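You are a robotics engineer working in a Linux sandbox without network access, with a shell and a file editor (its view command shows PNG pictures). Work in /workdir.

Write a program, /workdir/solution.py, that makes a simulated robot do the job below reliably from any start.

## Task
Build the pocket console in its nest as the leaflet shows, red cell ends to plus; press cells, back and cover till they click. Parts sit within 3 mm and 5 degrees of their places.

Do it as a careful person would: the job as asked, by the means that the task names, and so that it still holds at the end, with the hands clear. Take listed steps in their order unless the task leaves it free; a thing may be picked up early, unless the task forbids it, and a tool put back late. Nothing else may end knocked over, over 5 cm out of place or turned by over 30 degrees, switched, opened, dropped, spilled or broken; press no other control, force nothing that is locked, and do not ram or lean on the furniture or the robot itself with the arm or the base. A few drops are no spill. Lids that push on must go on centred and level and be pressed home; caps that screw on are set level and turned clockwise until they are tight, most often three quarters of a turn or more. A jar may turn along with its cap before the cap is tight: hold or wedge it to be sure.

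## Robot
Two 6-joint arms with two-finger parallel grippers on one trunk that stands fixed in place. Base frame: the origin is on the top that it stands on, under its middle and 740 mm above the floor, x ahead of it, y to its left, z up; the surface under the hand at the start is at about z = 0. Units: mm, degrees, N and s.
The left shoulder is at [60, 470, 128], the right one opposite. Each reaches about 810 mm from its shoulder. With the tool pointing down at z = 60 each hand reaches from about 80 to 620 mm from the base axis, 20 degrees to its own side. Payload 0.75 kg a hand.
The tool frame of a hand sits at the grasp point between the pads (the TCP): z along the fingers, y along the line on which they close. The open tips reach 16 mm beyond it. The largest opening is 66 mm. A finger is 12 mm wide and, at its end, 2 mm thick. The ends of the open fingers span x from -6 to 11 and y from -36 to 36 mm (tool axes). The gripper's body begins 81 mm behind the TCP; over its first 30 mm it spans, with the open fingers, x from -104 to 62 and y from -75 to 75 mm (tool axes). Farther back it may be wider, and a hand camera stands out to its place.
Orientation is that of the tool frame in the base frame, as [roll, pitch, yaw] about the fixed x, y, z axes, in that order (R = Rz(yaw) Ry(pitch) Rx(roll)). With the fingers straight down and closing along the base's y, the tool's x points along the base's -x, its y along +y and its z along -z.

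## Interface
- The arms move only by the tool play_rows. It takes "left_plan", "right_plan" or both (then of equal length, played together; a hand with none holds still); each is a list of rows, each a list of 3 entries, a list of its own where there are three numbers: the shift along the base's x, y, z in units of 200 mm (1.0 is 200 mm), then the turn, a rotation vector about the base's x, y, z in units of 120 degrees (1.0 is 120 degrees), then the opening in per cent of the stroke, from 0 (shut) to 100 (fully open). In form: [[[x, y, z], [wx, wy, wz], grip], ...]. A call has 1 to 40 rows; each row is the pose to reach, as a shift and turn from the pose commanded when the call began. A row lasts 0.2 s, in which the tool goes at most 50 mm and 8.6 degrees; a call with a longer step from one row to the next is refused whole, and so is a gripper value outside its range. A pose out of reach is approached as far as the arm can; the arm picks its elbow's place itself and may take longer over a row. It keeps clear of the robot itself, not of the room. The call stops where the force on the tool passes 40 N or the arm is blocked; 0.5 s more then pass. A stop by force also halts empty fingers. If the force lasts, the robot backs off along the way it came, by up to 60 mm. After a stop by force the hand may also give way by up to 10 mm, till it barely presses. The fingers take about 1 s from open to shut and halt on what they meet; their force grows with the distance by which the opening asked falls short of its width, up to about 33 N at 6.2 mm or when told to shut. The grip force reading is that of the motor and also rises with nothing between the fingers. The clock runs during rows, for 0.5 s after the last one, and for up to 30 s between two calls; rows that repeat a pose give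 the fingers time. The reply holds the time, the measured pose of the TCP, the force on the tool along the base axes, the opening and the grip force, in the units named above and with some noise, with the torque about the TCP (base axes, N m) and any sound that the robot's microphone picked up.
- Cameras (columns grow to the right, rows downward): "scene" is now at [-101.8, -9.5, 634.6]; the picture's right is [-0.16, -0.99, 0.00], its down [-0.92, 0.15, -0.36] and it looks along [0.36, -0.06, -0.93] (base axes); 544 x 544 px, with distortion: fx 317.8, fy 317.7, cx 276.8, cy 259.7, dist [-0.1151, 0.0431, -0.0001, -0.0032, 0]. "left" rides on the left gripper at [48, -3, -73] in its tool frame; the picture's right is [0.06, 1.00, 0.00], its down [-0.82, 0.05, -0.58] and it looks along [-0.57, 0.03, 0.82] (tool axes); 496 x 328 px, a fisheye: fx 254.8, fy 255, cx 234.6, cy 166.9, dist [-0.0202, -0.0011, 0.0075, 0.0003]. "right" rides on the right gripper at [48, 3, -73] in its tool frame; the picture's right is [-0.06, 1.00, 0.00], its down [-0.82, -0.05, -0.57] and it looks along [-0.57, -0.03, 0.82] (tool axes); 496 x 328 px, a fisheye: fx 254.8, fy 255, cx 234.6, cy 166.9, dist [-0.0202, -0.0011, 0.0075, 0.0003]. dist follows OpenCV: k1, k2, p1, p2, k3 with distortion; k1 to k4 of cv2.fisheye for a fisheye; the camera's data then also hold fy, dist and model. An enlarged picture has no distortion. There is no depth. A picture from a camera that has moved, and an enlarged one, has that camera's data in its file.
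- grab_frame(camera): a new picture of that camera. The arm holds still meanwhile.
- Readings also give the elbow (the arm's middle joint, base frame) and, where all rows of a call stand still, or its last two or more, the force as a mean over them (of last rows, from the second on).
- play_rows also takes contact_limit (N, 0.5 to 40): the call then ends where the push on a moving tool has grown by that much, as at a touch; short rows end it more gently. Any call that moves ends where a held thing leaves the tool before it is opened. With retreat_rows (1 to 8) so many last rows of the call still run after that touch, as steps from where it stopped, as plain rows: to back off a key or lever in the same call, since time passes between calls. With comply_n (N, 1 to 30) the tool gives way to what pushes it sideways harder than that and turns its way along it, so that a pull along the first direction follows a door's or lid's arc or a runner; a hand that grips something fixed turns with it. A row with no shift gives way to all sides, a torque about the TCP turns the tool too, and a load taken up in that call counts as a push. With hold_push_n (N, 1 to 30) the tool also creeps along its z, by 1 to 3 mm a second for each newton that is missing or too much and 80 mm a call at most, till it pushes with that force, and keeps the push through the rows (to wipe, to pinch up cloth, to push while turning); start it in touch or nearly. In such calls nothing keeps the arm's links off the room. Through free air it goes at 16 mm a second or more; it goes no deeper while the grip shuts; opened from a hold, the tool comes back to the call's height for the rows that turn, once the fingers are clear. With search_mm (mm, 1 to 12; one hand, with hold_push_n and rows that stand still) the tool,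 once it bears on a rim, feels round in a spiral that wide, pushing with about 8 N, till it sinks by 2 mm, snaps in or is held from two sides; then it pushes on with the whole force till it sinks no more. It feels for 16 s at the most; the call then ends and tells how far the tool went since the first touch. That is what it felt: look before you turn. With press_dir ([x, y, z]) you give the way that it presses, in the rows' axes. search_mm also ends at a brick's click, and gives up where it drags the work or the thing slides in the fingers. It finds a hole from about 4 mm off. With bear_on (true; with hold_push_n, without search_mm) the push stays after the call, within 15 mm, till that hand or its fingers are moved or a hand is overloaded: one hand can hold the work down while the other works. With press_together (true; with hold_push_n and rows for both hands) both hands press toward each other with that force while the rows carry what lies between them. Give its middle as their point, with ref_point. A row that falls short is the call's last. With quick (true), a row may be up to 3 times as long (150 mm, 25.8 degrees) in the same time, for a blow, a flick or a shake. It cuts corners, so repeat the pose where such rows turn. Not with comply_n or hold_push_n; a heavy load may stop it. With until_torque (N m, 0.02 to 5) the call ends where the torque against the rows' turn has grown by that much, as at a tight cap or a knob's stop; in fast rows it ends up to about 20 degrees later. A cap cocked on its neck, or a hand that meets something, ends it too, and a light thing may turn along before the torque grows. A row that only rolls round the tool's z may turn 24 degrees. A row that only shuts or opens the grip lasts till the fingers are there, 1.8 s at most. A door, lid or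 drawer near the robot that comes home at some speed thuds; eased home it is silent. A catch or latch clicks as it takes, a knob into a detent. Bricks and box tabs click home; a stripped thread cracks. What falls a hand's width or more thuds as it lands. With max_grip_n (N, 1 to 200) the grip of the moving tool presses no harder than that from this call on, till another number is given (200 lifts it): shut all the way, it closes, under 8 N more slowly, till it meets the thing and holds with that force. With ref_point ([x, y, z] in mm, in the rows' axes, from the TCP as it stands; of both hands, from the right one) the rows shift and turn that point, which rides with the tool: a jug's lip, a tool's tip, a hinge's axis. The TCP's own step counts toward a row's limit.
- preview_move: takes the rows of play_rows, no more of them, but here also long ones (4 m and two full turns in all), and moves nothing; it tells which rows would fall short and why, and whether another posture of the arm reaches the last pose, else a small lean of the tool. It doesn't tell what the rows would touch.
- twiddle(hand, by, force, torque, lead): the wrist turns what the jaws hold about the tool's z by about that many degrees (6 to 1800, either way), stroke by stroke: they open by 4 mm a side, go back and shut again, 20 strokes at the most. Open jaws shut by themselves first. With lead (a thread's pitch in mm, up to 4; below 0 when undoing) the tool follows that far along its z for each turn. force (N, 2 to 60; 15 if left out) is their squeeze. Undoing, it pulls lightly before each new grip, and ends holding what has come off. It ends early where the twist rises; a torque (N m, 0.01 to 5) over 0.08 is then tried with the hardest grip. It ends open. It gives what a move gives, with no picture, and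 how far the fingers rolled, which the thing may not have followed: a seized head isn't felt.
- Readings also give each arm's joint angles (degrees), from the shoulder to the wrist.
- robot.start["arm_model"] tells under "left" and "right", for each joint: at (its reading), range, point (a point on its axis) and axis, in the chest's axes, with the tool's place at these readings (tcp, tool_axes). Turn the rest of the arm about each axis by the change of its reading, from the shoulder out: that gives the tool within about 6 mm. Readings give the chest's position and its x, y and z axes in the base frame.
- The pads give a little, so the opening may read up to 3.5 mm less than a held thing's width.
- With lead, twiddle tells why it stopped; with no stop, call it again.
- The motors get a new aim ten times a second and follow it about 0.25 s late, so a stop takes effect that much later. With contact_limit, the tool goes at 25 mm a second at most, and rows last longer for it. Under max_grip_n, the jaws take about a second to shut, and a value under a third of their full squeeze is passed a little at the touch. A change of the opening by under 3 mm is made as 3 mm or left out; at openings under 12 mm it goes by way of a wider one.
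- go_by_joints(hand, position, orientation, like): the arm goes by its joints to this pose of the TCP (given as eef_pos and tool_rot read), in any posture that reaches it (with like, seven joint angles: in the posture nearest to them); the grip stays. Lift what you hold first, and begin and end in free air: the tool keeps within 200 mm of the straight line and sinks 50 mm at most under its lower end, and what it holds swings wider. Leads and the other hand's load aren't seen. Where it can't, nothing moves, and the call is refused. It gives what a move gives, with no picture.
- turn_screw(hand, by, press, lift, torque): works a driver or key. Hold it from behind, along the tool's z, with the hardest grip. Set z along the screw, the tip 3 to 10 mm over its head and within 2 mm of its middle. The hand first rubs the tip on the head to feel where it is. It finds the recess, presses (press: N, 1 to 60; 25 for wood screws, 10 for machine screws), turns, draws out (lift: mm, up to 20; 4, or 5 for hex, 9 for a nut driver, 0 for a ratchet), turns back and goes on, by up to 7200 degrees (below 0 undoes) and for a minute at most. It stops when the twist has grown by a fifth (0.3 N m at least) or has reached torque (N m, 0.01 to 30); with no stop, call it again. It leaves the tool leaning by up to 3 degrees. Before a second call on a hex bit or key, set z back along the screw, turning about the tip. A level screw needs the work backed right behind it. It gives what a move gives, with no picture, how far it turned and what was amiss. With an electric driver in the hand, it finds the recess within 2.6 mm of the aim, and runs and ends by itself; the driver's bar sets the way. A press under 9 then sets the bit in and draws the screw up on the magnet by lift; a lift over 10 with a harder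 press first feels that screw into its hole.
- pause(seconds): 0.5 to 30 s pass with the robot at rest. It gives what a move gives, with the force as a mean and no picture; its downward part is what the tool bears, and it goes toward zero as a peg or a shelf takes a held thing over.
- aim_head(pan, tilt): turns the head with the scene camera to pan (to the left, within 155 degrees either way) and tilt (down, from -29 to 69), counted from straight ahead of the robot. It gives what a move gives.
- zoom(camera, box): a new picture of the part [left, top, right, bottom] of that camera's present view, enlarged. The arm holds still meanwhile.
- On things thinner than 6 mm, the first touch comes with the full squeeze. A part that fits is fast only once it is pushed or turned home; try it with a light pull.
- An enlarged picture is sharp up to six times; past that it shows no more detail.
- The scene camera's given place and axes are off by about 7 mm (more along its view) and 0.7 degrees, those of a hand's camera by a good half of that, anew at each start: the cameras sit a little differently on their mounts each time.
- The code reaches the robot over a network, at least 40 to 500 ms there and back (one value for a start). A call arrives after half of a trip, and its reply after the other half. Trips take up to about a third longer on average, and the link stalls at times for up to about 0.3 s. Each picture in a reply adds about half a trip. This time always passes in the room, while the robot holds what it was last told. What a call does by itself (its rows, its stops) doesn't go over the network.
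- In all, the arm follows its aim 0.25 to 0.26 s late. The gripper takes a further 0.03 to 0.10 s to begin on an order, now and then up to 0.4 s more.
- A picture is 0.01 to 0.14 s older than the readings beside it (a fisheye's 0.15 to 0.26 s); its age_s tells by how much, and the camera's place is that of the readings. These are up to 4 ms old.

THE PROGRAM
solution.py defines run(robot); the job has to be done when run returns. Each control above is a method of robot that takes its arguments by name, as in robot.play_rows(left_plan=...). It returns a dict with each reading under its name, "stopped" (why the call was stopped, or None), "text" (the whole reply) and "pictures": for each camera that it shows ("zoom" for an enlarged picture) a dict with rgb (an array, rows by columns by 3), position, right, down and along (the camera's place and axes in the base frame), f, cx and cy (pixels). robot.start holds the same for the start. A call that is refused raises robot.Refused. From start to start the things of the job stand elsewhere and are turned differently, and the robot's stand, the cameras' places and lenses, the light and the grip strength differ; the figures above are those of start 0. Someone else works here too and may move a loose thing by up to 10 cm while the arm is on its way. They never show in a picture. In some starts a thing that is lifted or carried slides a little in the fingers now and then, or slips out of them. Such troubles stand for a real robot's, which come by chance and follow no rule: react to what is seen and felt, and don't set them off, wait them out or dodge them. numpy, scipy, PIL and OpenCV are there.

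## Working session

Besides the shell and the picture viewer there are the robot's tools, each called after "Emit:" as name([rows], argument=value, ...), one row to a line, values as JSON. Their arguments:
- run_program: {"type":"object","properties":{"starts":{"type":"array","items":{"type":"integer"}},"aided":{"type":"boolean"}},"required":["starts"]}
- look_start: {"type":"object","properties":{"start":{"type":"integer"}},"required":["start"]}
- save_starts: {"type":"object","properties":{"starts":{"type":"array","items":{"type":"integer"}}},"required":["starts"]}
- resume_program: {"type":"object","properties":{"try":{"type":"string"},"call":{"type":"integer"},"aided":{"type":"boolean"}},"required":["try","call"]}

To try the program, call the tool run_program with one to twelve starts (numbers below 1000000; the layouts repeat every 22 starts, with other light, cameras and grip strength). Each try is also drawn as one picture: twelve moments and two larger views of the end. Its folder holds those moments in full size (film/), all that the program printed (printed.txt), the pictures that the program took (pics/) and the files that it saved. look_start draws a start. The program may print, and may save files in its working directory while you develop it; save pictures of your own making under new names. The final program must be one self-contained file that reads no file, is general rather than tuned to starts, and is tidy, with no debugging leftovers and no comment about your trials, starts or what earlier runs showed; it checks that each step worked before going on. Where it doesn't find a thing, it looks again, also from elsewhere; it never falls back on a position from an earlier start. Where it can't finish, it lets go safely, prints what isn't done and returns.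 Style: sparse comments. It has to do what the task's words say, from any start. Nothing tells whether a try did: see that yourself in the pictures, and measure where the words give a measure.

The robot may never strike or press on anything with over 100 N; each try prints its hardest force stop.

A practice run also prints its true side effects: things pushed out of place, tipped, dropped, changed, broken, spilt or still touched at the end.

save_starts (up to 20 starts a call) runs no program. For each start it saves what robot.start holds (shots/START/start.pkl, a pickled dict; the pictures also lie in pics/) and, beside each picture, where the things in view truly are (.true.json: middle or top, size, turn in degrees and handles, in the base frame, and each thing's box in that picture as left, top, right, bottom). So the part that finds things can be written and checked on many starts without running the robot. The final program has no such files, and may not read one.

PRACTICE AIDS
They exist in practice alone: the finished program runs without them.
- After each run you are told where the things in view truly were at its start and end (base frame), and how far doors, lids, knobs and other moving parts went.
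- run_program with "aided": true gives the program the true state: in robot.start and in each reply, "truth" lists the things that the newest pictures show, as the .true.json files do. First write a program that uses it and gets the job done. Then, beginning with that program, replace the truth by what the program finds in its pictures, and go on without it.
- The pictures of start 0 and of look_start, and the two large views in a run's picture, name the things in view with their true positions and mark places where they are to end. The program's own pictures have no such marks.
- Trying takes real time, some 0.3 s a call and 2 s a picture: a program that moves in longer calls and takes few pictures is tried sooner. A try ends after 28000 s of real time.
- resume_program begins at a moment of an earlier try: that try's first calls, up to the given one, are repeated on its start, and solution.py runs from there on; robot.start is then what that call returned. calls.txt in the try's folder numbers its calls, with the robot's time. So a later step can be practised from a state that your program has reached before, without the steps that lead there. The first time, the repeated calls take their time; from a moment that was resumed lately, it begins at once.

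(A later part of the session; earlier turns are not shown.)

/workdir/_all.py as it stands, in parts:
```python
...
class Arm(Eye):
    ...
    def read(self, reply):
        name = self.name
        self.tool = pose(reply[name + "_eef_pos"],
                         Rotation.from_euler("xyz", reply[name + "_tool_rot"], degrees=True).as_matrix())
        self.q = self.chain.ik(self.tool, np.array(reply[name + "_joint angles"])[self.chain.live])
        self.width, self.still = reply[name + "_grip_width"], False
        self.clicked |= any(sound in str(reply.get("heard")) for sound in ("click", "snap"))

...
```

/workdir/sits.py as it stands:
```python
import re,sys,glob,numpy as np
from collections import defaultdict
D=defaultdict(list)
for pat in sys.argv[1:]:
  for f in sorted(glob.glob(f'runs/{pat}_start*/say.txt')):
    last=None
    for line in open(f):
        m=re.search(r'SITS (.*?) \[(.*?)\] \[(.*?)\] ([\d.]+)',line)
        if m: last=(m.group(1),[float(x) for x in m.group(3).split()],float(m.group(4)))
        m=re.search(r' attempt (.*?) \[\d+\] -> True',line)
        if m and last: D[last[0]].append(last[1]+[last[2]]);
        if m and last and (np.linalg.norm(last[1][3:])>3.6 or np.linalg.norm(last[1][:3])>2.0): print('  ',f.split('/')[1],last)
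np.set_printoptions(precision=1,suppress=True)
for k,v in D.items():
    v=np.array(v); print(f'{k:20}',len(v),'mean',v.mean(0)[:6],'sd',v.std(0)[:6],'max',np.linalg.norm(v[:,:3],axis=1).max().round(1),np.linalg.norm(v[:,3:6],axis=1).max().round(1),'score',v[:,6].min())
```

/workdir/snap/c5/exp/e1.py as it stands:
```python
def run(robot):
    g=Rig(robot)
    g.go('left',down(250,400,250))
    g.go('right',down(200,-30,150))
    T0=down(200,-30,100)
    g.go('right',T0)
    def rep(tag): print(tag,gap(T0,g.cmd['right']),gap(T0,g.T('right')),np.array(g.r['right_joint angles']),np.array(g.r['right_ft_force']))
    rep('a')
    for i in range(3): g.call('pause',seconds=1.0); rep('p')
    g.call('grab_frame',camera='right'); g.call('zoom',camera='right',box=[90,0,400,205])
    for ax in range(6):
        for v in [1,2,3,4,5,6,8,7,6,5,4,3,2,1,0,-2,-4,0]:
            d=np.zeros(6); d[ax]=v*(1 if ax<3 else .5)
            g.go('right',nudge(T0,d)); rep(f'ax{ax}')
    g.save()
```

```bash
cd /workdir && cat src/i_plan.py src/j_job.py
```

```text
# ---------------------------------------------------------------- handling

def cramp(room):
    """A cost that rises as the fingers' room shrinks."""
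    return 4.0 / (min(room, 3.0) + 1.2) - 0.95


class Planner(Finder):
    def reachable(self, arm, hand, leeway=10.0):
        readings = [arm.solve(T) for T in (hand, hand @ shift(z=-25))]
        return all(q is not None and arm.leeway(q) > leeway for q in readings)

    def swing(self, arm, hand):
        """A small cost for hands that are tilted, turned far from the arm's own direction, or close to its foot."""
        q = arm.solve(hand)
        return (0.02 * slant(hand) + 0.002 * abs(q[5]) + 0.01 * max(0.0, abs(q[5]) - 140)
                + 0.06 * max(0.0, 15 - arm.leeway(q)))

    def seating(self, arm, part, hold, width):
        """The cost and pose, on its base, of the best way to seat a part that is held so; or None."""
        best, bodies = None, self.bodies(part)
        if abs(hold[0, 3]) > 25 or part.pitch and abs(np.degrees(np.arcsin(hold[0, 2])) - part.pitch) > 7:
            return None
        for spin in np.arange(0, 360, 15 if part.axis == 2 else 360 / part.turns):
            seat = part.seat @ turn(z=spin)
            hand = shift(z=0.5 + part.drop) @ part.base.T @ seat @ inv(hold)
            if slant(hand) < 29 and self.reachable(arm, hand):
                tight, wide = (self.room_for(hand, round(width) + spare, bodies) for spare in (3, 7))
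                cost = self.swing(arm, hand) + cramp(max(tight, -1)) + 0.3 * cramp(max(wide, -0.5))
                if tight > -0.3 and (best is None or cost < best[0]):
                    best = cost, seat
        return best

    def floor_room(self, part, tray):
        """A function that tells how much room a part would have at a spot on a tray's floor."""
        raised = [(shape, T) for shape, T in self.bodies(part)[2:] if shape is not tray.shape]
        raised.append((Shape([solid for solid in tray.shape.solids if solid.middle[2] > 4]), tray.T))
        ball = np.vstack([np.c_[circle(0, 0, part.shape.size + 1, 12), np.full(12, 3.0)], [0, 0, 3]])
        return lambda spot: self.clearance(ball + spot, raised, 8.0)

    def ledges(self, tray, room):
        """Points on the upper edges of a tray's walls and stands that have free floor before them, with the way to it."""
        found = []
        for solid in tray.shape.solids:
            if 9 < solid.high[0, 2] < 11:
                for a, b in zip(solid.high, np.roll(solid.high, -1, 0)):
                    out, count = unit(np.cross(b - a, [0, 0, 1])), int(np.linalg.norm(b - a) / 15)
                    out *= np.sign(out @ (a - solid.middle))
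                    for point in np.linspace(a, b, 2 * count + 1)[1::2]:
                        floor = np.r_[(point + 14 * out)[:2], 4]
                        if np.all(np.abs(floor[:2]) < tray.shape.solids[0].high[:, :2].max(0)) and room(apply(tray.T, floor)) > 2:
                            found.append((apply(tray.T, point), tray.T[:3, :3] @ out))
        return found

    def propped(self, R, point, out):
        """The speaker's pose, on its side, with the magnet's end on a ledge; let go of, it topples onto its face."""
        R = turn(z=np.degrees(np.arctan2(-out[1], -out[0]) - np.arctan2(R[1, 2], R[0, 2]))) @ R
        axis = R[:3, 2]
        end = 8 * axis + 6 * unit(axis * axis[2] - [0, 0, 1])
        return shift(*point - 1.7 * out - end + [0, 0, 1.7 * max(0.0, axis[2])]) @ R

    def resting(self, arm, part, hold, width):
        """The pose in which to let go of a held part on the hand's tray so that it ends most nearly upright; or None."""
        bodies, tray = self.bodies(part), arm.tray
        if part.home is not None and part.tray is tray:
            home = part.like(tray.T @ part.home, part.T)
            if slant(home @ inv(hold)) < 50 and self.reachable(arm, home @ inv(hold)):
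                return home
        room = self.floor_room(part, tray)
        spots = sorted(apply(tray.T, lattice([0, 0, 4.0], (72, 72), 6.0).reshape(-1, 3)),
                       key=lambda spot: 0.02 * np.linalg.norm(spot - tray.T[:3, 3] - [20, 40, 0]) - room(spot))[:3]
        lacking = rotvec(pose(R=between(hold[:3, 2], [0, 0, -1.0])))
        for allowed in (50, 44, 38, 30, 20, 10, 0):
            R = DOWN @ pose(R=rot(lacking * min(1.0, allowed / max(np.linalg.norm(lacking), 1e-6)))) @ pose(R=hold[:3, :3])
            if part.name == "speaker" and 62 < lean(R) < 125:
                poses = [self.propped(R, *ledge) for ledge in self.ledges(tray, room)]
            else:
                low = [*apply(R, part.shape.middle)[:2], apply(R, part.points)[:, 2].min()]
                poses = [shift(*spot) @ turn(z=yaw) @ shift(*np.negative(low)) @ R for spot in spots for yaw in YAWS]
            options = []
            for T in poses:
                hand = T @ inv(hold)
                if self.reachable(arm, hand):
                    gaps = self.room_for(hand, round(width) + 4, bodies)
                    if gaps > 0.3:
                        options.append((self.swing(arm, hand) + cramp(gaps), T))
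            if options:
                return min(options, key=lambda option: option[0])[1]
        return None

    def prospect(self, arm, part, hold, width):
        """What a hold will cost once the part is lifted, and whether the part has to be laid down again."""
        seating = self.seating(arm, part, hold, width)
        if seating or lean(part.T) < 60:
            return (seating[0], False) if seating else (0.0, True)
        rest = self.resting(arm, part, hold, width)
        tilt = 180 if rest is None else lean(rest)
        return 0.06 * tilt + 2 * (tilt > 33), True

    def choose_grasp(self, arm, part):
        """The grip, the hand's pose on the part and the opening that serve best."""
        bodies, options, best = self.bodies(part), [], None
        for rank, grip in enumerate(part.grips):
            for pitch in grip.pitches():
                fingers = apply(grip.hand(grip.sides[0], pitch), hand_points(grip.width + 1.0)[0])
                if part.shape.clearance(fingers, 1.0) < 0:
                    continue
                amiss = abs(pitch - part.pitch)
                detours = ((amiss > (5 if part.pitch else 27)) + 0.6 * (abs(pitch) > 62) + 0.6 * (abs(pitch) > 92)
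                           + grip.endwise + (grip.centre[1] != 0))
                for side in grip.sides:
                    hand = part.T @ grip.hand(side, pitch)
                    if slant(hand) < 52:
                        options.append((0.3 * rank + 0.03 * amiss + 0.02 * slant(hand) + 4 * detours, grip, side, pitch))
        prospects = {}
        for least, grip, side, pitch in sorted(options, key=lambda option: option[0]):
            if best and least + 0.4 > best[0]:
                break
            local = grip.hand(side, pitch)
            hand = part.T @ local
            if not self.reachable(arm, hand, -2):
                continue
            room, spare = max((self.room_for(hand, round(grip.width) + spare, bodies) * spare / 8, spare) for spare in (8, 4))
            if room < -0.8:
                continue
            key = grip, pitch, side if part.axis != 2 else 0
            if key not in prospects:
                prospects[key] = self.prospect(arm, part, inv(local), grip.width)
            later, detour = prospects[key]
            cost = least + self.swing(arm, hand) - 0.02 * slant(hand) + cramp(room) + later + 4 * (detour and least < 4)
            cost += 8 * (room < -0.3) + sum(np.linalg.norm(gap(hand, other)) < 20 for other in part.misses)
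            if (best is None or cost < best[0]) and self.way(arm, hand @ shift(z=-24), hand):
                best = cost, grip, local, round(grip.width) + spare
        if best is None:
            raise Trouble(f"there is no way to take hold of the {part.name}")
        return best[1:]


# ---------------------------------------------------------------- the job

TRIES, FLUSH = 8, 1.8


class Builder(Planner):
    def pick(self, arm, part):
        def hand(back):
            return part.T @ local @ shift(z=-back)

        part.known = False
        grip, local, opening = self.choose_grasp(arm, part)
        arm.opening = min(66, opening + 14 * (self.room_for(hand(24), opening + 14, self.bodies(part)) > 2))
        self.travel(arm, hand(24))
        self.glance(arm, part.middle)
        found = self.measure(self.close_up(arm, part), part, (6, 6, 0.25, 1, 1, 6))
        if found is None:
            raise Trouble(f"the {part.name} is not where it was")
        part.put(part.on, found)
        part.misses.append(hand(0))
        arm.opening = min(66, opening)
        arm.move(hand(13))
        arm.align(hand(0), 1.0)
        arm.creep(hand(6), (0.6, 1.5), 5.0)
        left = arm.guide(hand(0), pace=2.0)
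        if left > 1.0:
            raise Trouble(f"the fingers did not get round the {part.name}")
        if left < -0.9:
            arm.creep(hand(0), (0.8, 0.7), tries=4)
        arm.squeeze = part.squeeze
        arm.set_opening(0)
        if not -4 < arm.width - grip.width < 2:
            arm.set_opening(opening)
            raise Trouble(f"the {part.name} was not gripped")
        on, start = part.on, arm.T
        part.put(arm, part.T)
        part.local[1, 3] -= apply(part.local, grip.centre)[1]
        part.misses.pop()
        arm.load, arm.span, arm.hold = part, grip.width, part.local
        self.look_in_hand(arm)
        arm.guide(shift(z=5) @ arm.T, 5, 2.5)
        if isinstance(on, Part) and not self.stays(arm, on):
            arm.guide(start, 5)
            self.let_go(arm, on)
            part.pressed = 0
            raise Trouble(f"the {part.name} is wedged in the {on.name}")
        arm.move(shift(z=17) @ arm.T)

    def stays(self, arm, part):
        found = self.measure(self.close_up(arm, part), part, (1.5, 1.5, 1.5, 2, 2, 1))
        return found is not None and np.linalg.norm(gap(part.T, found)[:3]) < 2

    def look_in_hand(self, arm):
        """Measures the load; it is taken to sit as deep in the fingers as before, unless it has clearly slid."""
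        part, axes = arm.load, arm.T[:3, :3]
        if arm.width < arm.span - 4.5:
            raise Trouble(f"the {part.name} has slipped out")
        view, centre = self.close_up(arm, part), shift(*part.shape.middle)
        free = self.measure(view, part, (3, 0.6, 3, 3, 12, 6), None, axes)
        if free is None:
            return False
        part.put(arm, free)
        slid = gap(arm.hold @ centre, part.local @ centre)
        if abs(slid[2]) > (2.6 if part.axis == 1 else 1.3) or abs(slid[4]) > 7:
            arm.hold = part.local
        firm = self.measure(view, part, (3, 0.4, 0.2, 2, 2, 6), arm.T @ arm.hold, axes)
        part.put(arm, free if firm is None else firm)
        return True

    def let_go(self, arm, on):
        part, arm.load = arm.load, None
        part.put(on, part.T)
        bodies, span = self.bodies(part), round(arm.span)
        arm.set_opening(span + next((spare for spare in (12, 9, 7, 5) if self.room_for(arm.T, span + spare, bodies) > 0.3), 3))
        arm.creep(arm.T @ shift(z=-7), (1.0, 2.5), 2.0, 8)
        arm.move(arm.T @ shift(z=-18))

    def set_down(self, arm):
        part = arm.load
        for _ in range(2):
            rest = self.resting(arm, part, part.local, arm.span)
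            if rest is None:
                raise Trouble(f"there is no place to lay the {part.name} down")
            self.travel(arm, shift(z=16) @ rest @ inv(part.local))
            if self.glance(arm, rest[:3, 3]):
                break
            self.look_round()
        else:
            raise Trouble(f"the {arm.tray.name} is not made out")
        arm.move(shift(z=7) @ rest @ inv(part.local))
        arm.guide(rest @ inv(part.local), 1.0, 2.0)
        self.let_go(arm, arm.tray)

    def sight_base(self, arm, part):
        base = part.base
        seen = self.glance(arm, apply(base.T, part.seat[:3, 3]))
        if isinstance(base, Part):
            found = self.measure(self.close_up(arm, base), base, (1.5, 1.5, 0.3, 0.5, 0.5, 1))
            seen = found is not None
            if seen:
                base.put(base.on, found)
        if not seen:
            raise Trouble(f"the {base.name} is not made out")

    def seat(self, arm, seat):
        """Lowers the held part into its seat and lets go of it."""
        def hand(up):
            return shift(z=up) @ part.base.T @ seat @ inv(part.local)

        part = arm.load
        large, rim = part.shape.size > 60, part.entry
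        for side in (-55, 55) if large else (0,):
            self.travel(arm, shift(side) @ hand(rim + 14))
            self.sight_base(arm, part)
        self.look_in_hand(arm)
        self.travel(arm, hand(rim + 7))
        for peck in range(7):
            aside = turn(z=137 * peck) @ [0.5 * (peck > 1), 0, 0, 1]
            arm.align(hand(0), min(1.0, 20 / part.shape.size))
            arm.creep(hand(rim + 3), (0.7, 1.0))
            if part.name != "board":  # it hides the whole face
                self.sight_base(arm, part)
            if not self.look_in_hand(arm):
                raise Trouble(f"the {part.name} is not made out in the hand")
            arm.align(hand(0), min(1.5, 30 / part.shape.size))
            arm.creep(shift(*aside[:3]) @ hand(rim + 2), (0.25, 0.8))
            left = part.drop + arm.guide(shift(*aside[:3]) @ hand(part.drop), rim - 0.8 - part.drop)
            if left < np.clip(rim - 2, 1.2, 2.5) + part.drop / 2 + part.proud:
                return self.let_go(arm, part.base)
            arm.guide(hand(max(left, rim) + 2.5), max(left, rim) + 2.5, 2.0)
        raise Trouble(f"the {part.name} does not go into its seat")

    def inspect(self, arm, part):
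        """Looks at a part's seat from two sides, and tells how far the part is off to the side and how high it stands."""
        middle, views = apply(part.base.T @ part.seat, part.shape.middle), []
        arm.opening = 66
        for slant in (10, 40):
            order = sorted(YAWS, key=lambda yaw: (part.axis == 1 and abs(yaw) != 90, abs(wrap(yaw - heading(arm.T @ DOWN)))))
            self.view_from(arm, middle, 105 + 1.3 * part.shape.size, order, slant)
            self.glance(arm, middle)
            views.append(arm.picture(middle, part.shape.size + 8))
        goal, centre = part.base.T @ part.seat, shift(*part.shape.middle)
        found = max((fit(views, part.shape, T, self.around(part), 2.0, (3, 3, 3, 6, 6, 0.1 if part.pitch else 6), slack=0.1)
                     for T in (part.T, part.like(goal, part.T), shift(z=1.5) @ part.like(goal, part.T))),
                    key=lambda f: f.evidence)
        part.known = found.score > GOOD - 0.1
        if not part.known:
            return np.inf, np.inf
        part.put(part.base, part.like(found.T, part.T))
        miss = gap(goal @ centre, part.like(found.T, goal) @ centre)
        return np.linalg.norm(miss[:2]), max(miss[2], np.linalg.norm(miss[3:]) * max(1.0, part.shape.size / 40) / 3)

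    def press(self, arm, part):
        """Presses firmly on a part with the fingertips, harder till it clicks, and a little toward its low end and its seat."""
        part.pressed += 1
        aside = gap(part.T, part.base.T @ part.seat)[:2]
        way = np.r_[np.clip(4 * part.T[:2, 2] + 0.3 * (aside - np.clip(aside, -0.6, 0.6)), -0.4, 0.4), -1]
        for grip in part.presses:
            hands = [part.T @ grip.hand(side) for side in grip.sides]
            hand = min(hands, key=lambda T: self.swing(arm, T) if self.reachable(arm, T, -2) else np.inf)
            arm.opening = grip.width
            self.travel(arm, shift(z=10) @ hand)
            arm.creep(shift(z=2.5) @ hand, (0.6, 1.0))
            arm.guide(shift(z=-part.proud - 1) @ hand, 8)
            spot = arm.T
            with suppress(Trouble):  # the robot's own stop on force ends the hardest press
                for count in range(12):
                    if (count < 3 or not arm.clicked) and np.linalg.norm(arm.left(spot)[:2]) < 3:
                        arm.push(way)
            arm.move(shift(z=20) @ arm.T)
            if arm.clicked:
                return

    def recover(self):
        """Gets the hand that was at work clear after a mishap, and lays down what it still holds."""
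        arm, part = self.busy, self.busy.load
        if not part and arm.opening == 0:
            arm.opening = min(66, round(arm.width) + 6)
        arm.send([arm.command] * 3)
        if part and arm.width < arm.span - 4.5:
            arm.load, middle = None, part.middle
            fall = middle[2] - self.level(middle, part) - part.shape.middle[2]
            part.put(self.nearest(middle), shift(z=-fall) @ part.T)
        if arm.T[2, 3] < 90:
            arm.move(arm.above(arm.T, 25) if arm.load else arm.above(arm.T @ shift(z=-12), 15))
        if arm.lost:
            arm.regain()
        if arm.load:
            self.set_down(arm)

    def attempt(self, part):
        """Takes a part a step nearer to being fitted; tells whether it is."""
        def placed():
            return aside < (3.0 if part.presses else 2.0) and high < FLUSH + part.proud

        if not part.known:
            self.locate(part)
        arm = self.arm_for(part, part.middle)
        self.take_turn(arm)
        near = np.linalg.norm(gap(part.base.T @ part.seat, part.T)[:3]) < 7
        aside, high = self.inspect(arm, part) if near else (np.inf, np.inf)
        arm.clicked &= near and bool(part.presses)
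        if part.known and not arm.clicked and (part.pressed > 2 or not placed()):
            self.pick(arm, part)
            seating = self.look_in_hand(arm) and self.seating(arm, part, part.local, arm.span)
            if not seating:
                return self.set_down(arm)
            part.pressed, arm.clicked = 0, False
            self.seat(arm, seating[1])
            aside, high = self.inspect(arm, part)
        if not part.presses:
            return placed()
        if part.known and (high > FLUSH - 0.3 if arm.clicked else placed()):
            self.press(arm, part)
            aside, high = self.inspect(arm, part)
        return arm.clicked and max(aside, high) < 3.3 + (part.pressed > 1)

    def fit_in(self, part):
        reason, upset, tries = f"the {part.name} does not stay in its seat", False, 0
        while tries < TRIES:
            tries += 1 if part.on else 3
            try:
                if upset:
                    self.recover()
                    self.look_round()
                upset = False
                if self.attempt(part):
                    return
            except Trouble as trouble:
                reason, upset = str(trouble), True
        raise Trouble(reason)

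    def take_stock(self):
        self.park(self.left)
        self.park(self.right)
        for fixture in (self.face, self.keys, self.boards):
            for pan in (self.head.pan, 20, -20, 0):
                self.head.aim(pan)
                if self.find_fixture(fixture):
                    break
            else:
                raise Trouble(f"the {fixture.name} was not found")
        for part in reversed(self.parts):
            if not part.known:
                with suppress(Trouble):
                    self.locate(part)

    def absorb(self, *parts):
        """From now on these parts count as one piece with the face."""
        poses = {part: inv(self.face.T) @ part.T for part in parts}
        self.face.shape = Shape(self.face.shape.solids
                                + [solid.moved(T) for part, T in poses.items() for solid in part.shape.solids])
        for part in self.parts:
            if part in poses:
                part.on = None
            elif part.base in poses:
                part.base, part.seat = self.face, poses[part.base] @ part.seat

    def finish(self, part):
        self.left.clicked = self.right.clicked = False
        self.fit_in(part)
        if part.name == "near cell":
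            self.absorb(part.base, *[cell for cell in self.parts if cell.base is part.base])
        if part.name == "back":
            part.local = nudge(part.seat, gap(part.seat, part.like(part.local, part.seat)) * [1, 1, 0, 0, 0, 1])
            self.absorb(part)

    def withdraw(self):
        """Frees the hands and takes them out of the way."""
        arm = self.busy
        for _ in range(3):
            with suppress(Trouble):
                if arm.load or arm.T[2, 3] < 90:
                    self.recover()
                self.park(self.left)
                return self.park(self.right)
        with suppress(Trouble):
            if arm.load:
                arm.guide(shift(z=-arm.T[2, 3]) @ arm.T, pace=3.0)
                self.let_go(arm, self.nearest(arm.load.middle))


def run(robot):
    builder = Builder(robot)
    todo = list(builder.parts)
    try:
        builder.take_stock()
        while todo:
            builder.finish(todo[0])
            todo.pop(0)
    except Trouble as trouble:
        print(f"Stopped because {trouble}. Not fitted: {', '.join(part.name for part in todo)}.")
    builder.withdraw()
```

```bash
cd /workdir && for r in runs/027_*; do n=$(basename $r); echo "== $n"; grep -h "attempt" $r/say.txt | grep -v "\-> True" | cut -c1-150; grep -c -i "thud" $r/say.txt; done
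```

```text
== 027_start47
 444+68 #90  attempt teal key [31] -> None
 635+76 #113 attempt orange key [34] -> None
0
== 027_start49
 185+64 #66  attempt speaker [36] -> None
 506+13 #110 attempt orange key [2] -> !! the orange key is not where it was
0
== 027_start52
0
== 027_start53
 176+62 #66  attempt speaker [33] -> None
0
== 027_start58
 397+76 #90  attempt teal key [35] -> None
0
== 027_start59
 187+66 #66  attempt speaker [29] -> None
 253+86 #77  attempt speaker [39] -> None
0
== 027_start60
 223+74 #66  attempt speaker [37] -> None
 500+58 #101 attempt teal key [32] -> None
 674+61 #124 attempt orange key [28] -> None
0
== 027_start61
 323+65 #90  attempt teal key [36] -> None
 488+52 #113 attempt orange key [31] -> None
0
== 027_start62
 427+64 #121 attempt cross key [45] -> False
0
== 027_start63
 330+61 #90  attempt teal key [33] -> None
0
== 027_start66
 443+21 #111 attempt cross key [14] -> !! the right arm fell short
 471+96 #125 attempt cross key [45] -> None
0
== 027_start68
0
```

```bash
cd /workdir && python sits.py 027 2>&1 | tail -30; python -m pyflakes --version 2>&1; python -c "import vulture" 2>&1
```

```text
   027_start58 ('teal key', [-0.2, -1.0, 0.9, -3.5, -1.0, 0.0], 0.74)
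   027_start60 ('left shoulder key', [-0.3, 0.2, -0.1, 0.8, -3.4, -1.0], 0.7)
   027_start62 ('left shoulder key', [-0.1, 0.4, 0.1, 0.6, -3.9, 0.5], 0.71)
   027_start63 ('left shoulder key', [0.2, -0.0, 0.3, 0.8, -4.1, -0.4], 0.69)
speaker              12 mean [-0.   0.   0.7  0.  -0.1  0. ] sd [0.1 0.2 0.2 0.1 0.1 0. ] max 1.0 0.3 score 0.93
screen               12 mean [-0.1  0.1  0.5  0.  -0.5  0. ] sd [0.2 0.3 0.3 0.2 0.2 0.1] max 1.3 0.8 score 0.78
teal key             12 mean [-0.1 -0.5  0.6 -1.5 -0.7  0. ] sd [0.2 0.4 0.3 1.5 1.1 0. ] max 1.4 3.6 score 0.68
orange key           12 mean [-0.2 -0.   0.4  1.3  0.1  0. ] sd [0.3 0.3 0.2 0.2 0.8 0. ] max 0.9 2.8 score 0.83
cross key            12 mean [-0.3 -0.1  0.4 -1.1  0.3  0.1] sd [0.3 0.2 0.2 0.6 0.2 0.2] max 1.1 1.6 score 0.77
left shoulder key    12 mean [-0.2  0.2  0.2  0.4 -2.3 -0.3] sd [0.3 0.2 0.2 0.4 1.3 0.7] max 0.8 4.2 score 0.69
right shoulder key   12 mean [-0.1  0.1  0.3  0.1 -2.3 -0.2] sd [0.2 0.2 0.2 0.3 0.7 0.7] max 0.8 3.6 score 0.72
oval pad             12 mean [-0.   0.5  0.5  0.2 -0.1  0. ] sd [0.2 0.5 0.3 0.1 0.2 0.2] max 1.4 0.8 score 0.98
round pad            12 mean [-0.1  0.4  0.7  0.1 -0.1 -0.3] sd [0.5 0.5 0.1 0.1 0.2 0.6] max 1.6 2.0 score 0.89
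board                12 mean [ 0.4  0.4  0.1  0.2 -0.5  0. ] sd [0.2 0.3 0.4 0.2 0.5 0.1] max 1.2 1.6 score 0.77
far cell             12 mean [ 0.5 -0.2  0.1 -0.5  0.  -0. ] sd [0.2 0.5 0.5 0.5 0.  0.2] max 1.1 1.2 score 0.83
near cell            12 mean [ 0.4  0.1  0.5 -0.4  0.  -0. ] sd [0.2 0.6 0.5 0.7 0.  0.2] max 1.4 1.8 score 0.8
back                 12 mean [ 0.7 -0.3  0.3 -0.  -0.2  0.1] sd [0.2 0.3 0.3 0.2 0.2 0.2] max 1.5 0.7 score 0.95
cover                12 mean [ 0.4  0.   0.7  0.  -0.1  0.1] sd [0.  0.1 0.2 0.3 0.2 0.2] max 1.0 0.6 score 0.91
python3.13: No module named pyflakes
Traceback (most recent call last):
  File "<string>", line 1, in <module>
    import vulture
ModuleNotFoundError: No module named 'vulture'
```

```bash
cd /workdir && cat src/*.py > _all.py && python - <<'E'
import ast,re,collections
s=open('_all.py').read(); t=ast.parse(s)
defs=[]
for n in ast.walk(t):
    if isinstance(n,(ast.FunctionDef,ast.ClassDef)): defs.append(n.name)
    if isinstance(n,ast.Name) and isinstance(n.ctx,ast.Store): defs.append(n.id)
    if isinstance(n,ast.Attribute) and isinstance(n.ctx,ast.Store): defs.append(n.attr)
    if isinstance(n,ast.alias): defs.append(n.asname or n.name)
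    if isinstance(n,ast.arg): defs.append(n.arg)
loads=collections.Counter()
for n in ast.walk(t):
    if isinstance(n,ast.Name) and isinstance(n.ctx,ast.Load): loads[n.id]+=1
    if isinstance(n,ast.Attribute) and isinstance(n.ctx,ast.Load): loads[n.attr]+=1
print('unused',sorted({d for d in defs if not loads[d]}))
# per function unused locals / args
for f in ast.walk(t):
    if isinstance(f,ast.FunctionDef):
        st={n.id for n in ast.walk(f) if isinstance(n,ast.Name) and isinstance(n.ctx,ast.Store)}|{a.arg for a in f.args.args}
        ld={n.id for n in ast.walk(f) if isinstance(n,ast.Name) and isinstance(n.ctx,ast.Load)}
        u=st-ld-{'_','self'}
        if u: print(f.name,u)
# attributes stored but never loaded as attribute
st={n.attr for n in ast.walk(t) if isinstance(n,ast.Attribute) and isinstance(n.ctx,ast.Store)}
ld={n.attr for n in ast.walk(t) if isinstance(n,ast.Attribute) and isinstance(n.ctx,ast.Load)}
print('attrs',st-ld)
L=s.split('\n'); print(len(L), collections.Counter(len(l)//5*5 for l in L if len(l)>120))
for i,l in enumerate(L):
    if len(l)>120: print(i+1,len(l),l.strip()[:70])
E
grep -n "Refused" mock.py src/*.py; cat ed.py; cat exp/e1.py
```

```text
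unused ['_', 'on_level', 'run']
attrs {'distance'}
2117 Counter({120: 18, 125: 13, 130: 1})
420 121 self.T, self.score, self.count, self.doubt, self.centre, self.evidence
562 124 maps.append(sum(cv2.filter2D(layer, -1, cv2.warpAffine(kernel, M, kern
591 122 cuts = [slab(0, 0, 33.2, 44.2, 19.9, FLOOR), disc(9, 42, 5.55, 19, FLO
643 126 return Shape([disc(0, 0, 8.25, 0, 0.75, r1=9), disc(0, 0, 9, 0.75, 4),
649 124 return Shape([slab(0, 0, 39.5, 49.5, 0.1, 7.15, (120, 115, 108)), slab
784 124 cells = np.round(spots[..., None, :2] + points[:, :2] - self.grid[0, 0
796 124 turns = [np.eye(4)] + [turn(z=way) @ turn(y=tilt) for way in range(0, 
812 124 cells, which = np.unique(np.round((view.project(places) - view.project
819 122 return [shift(*places[evidence[k].argmax()]) @ turns[k] @ shift(*-shap
832 129 return found.evidence + shape.size * (0.5 * found.T[2, 2] - 3 * relief
911 127 eye.trim = np.linalg.solve(np.eye(3) + found.doubt[:3, :3] / 0.8 ** 2,
1166 122 self.send(aims + aims[-1:] + [self.chain.fk(last + self.lead(last) + w
1263 125 guesses.append([fit(*sight, T, reach=1, spread=spread, prior=np.eye(4)
1297 124 pitch is the hand's lean at which its camera sees enough of the part, 
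1360 122 Part("orange key", round_key_shape(ORANGE), keys, None, face, shift(1,
1364 125 [Grip(7.75, 6.5, 1.7, across_x), Grip(21.2, 4.7, 0.5, across_y, x=3), 
1376 125 [Grip(46.4, 5.7, 1.3, across_x), Grip(56.2, 5.7, 1.3, across_y)], [Gri
1446 123 points = np.vstack(hand_points(round(arm.width)) + ((apply(arm.load.lo
1458 127 if (all(apply(P, points)[:, 2].min() > top + 4 for P in aloft) and min
1629 129 order = sorted(YAWS - 70 * part.sought, key=lambda yaw: -min([100] + [
1680 126 best = max(best, refine(slide(view, part.shape, part.T, around(view), 
1727 122 """Points on the upper edges of a tray's walls and stands that have fr
1736 130 if np.all(np.abs(floor[:2]) < tray.shape.solids[0].high[:, :2].max(0))
1748 121 """The pose in which to let go of a held part on the hand's tray so th
1759 123 R = DOWN @ pose(R=rot(lacking * min(1.0, allowed / max(np.linalg.norm(
1799 121 options.append((0.3 * rank + 0.03 * amiss + 0.02 * slant(hand) + 4 * d
1808 126 room, spare = max((self.room_for(hand, round(grip.width) + spare, bodi
1897 127 arm.set_opening(span + next((spare for spare in (12, 9, 7, 5) if self.
1957 122 """Looks at a part's seat from two sides, and tells how far the part i
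1961 125 order = sorted(YAWS, key=lambda yaw: (part.axis == 1 and abs(yaw) != 9
1966 124 found = max((fit(views, part.shape, T, self.around(part), 2.0, (3, 3, 
1977 128 """Presses firmly on a part with the fingertips, harder till it clicks
mock.py:10:    class Refused(Exception): pass
def rep(f,a,b,n=1):
    p='/workdir/src/'+f; s=open(p).read()
    assert s.count(a)>=1, (f,a[:60])
    assert n==0 or s.count(a)==n, (f,s.count(a),a[:60])
    open(p,'w').write(s.replace(a,b))
def span(f,a,z,b):
    """replaces from the start of a up to (not including) z"""
    p='/workdir/src/'+f; s=open(p).read(); i=s.index(a); j=s.index(z,i) if z else len(s)
    open(p,'w').write(s[:i]+b+s[j:])
import os,re
def _start_no(robot):
    m=re.search(r'start(\d+)|mockrun/(\d+)',os.getcwd())
    if m: return int(m.group(1) or m.group(2))
    for k in range(22):
        try: s=pickle.load(open(f'/workdir/shots/{k}/start.pkl','rb'))
        except Exception: continue
        if np.allclose(s['pictures']['scene']['position'],robot.start['pictures']['scene']['position']): return k
TRIES=5
def some(robot,names):
    b=Builder(robot); todo=[p for p in b.parts if any(n in p.name for n in names)]
    for p in b.parts:
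        if not p.known and p not in todo: p.known=True
    b.take_stock()
    for p in todo:
        try: b.finish(p)
        except Trouble as t:
            say('GAVE UP',p.name,t); print('gave up',p.name,t); b.withdraw()
            if p.name in('board','back'): break
    b.withdraw()
BIG=['board','cell','back','cover']; LOOSE=['speaker','teal','orange','cross']; SMALL=LOOSE+['screen','shoulder','pad']
def _run(robot):
    k=_start_no(robot); say('start',k,os.getcwd()); some(robot,MODES[k])
ALL=['']
from collections import defaultdict
MODES=defaultdict(lambda:ALL)
if 'MOCK' in globals():
    MODES=defaultdict(lambda:BIG); _pp=Arm.push
    def _mp(self,way): _pp(self,way); self.clicked=True
    Arm.push=_mp
```

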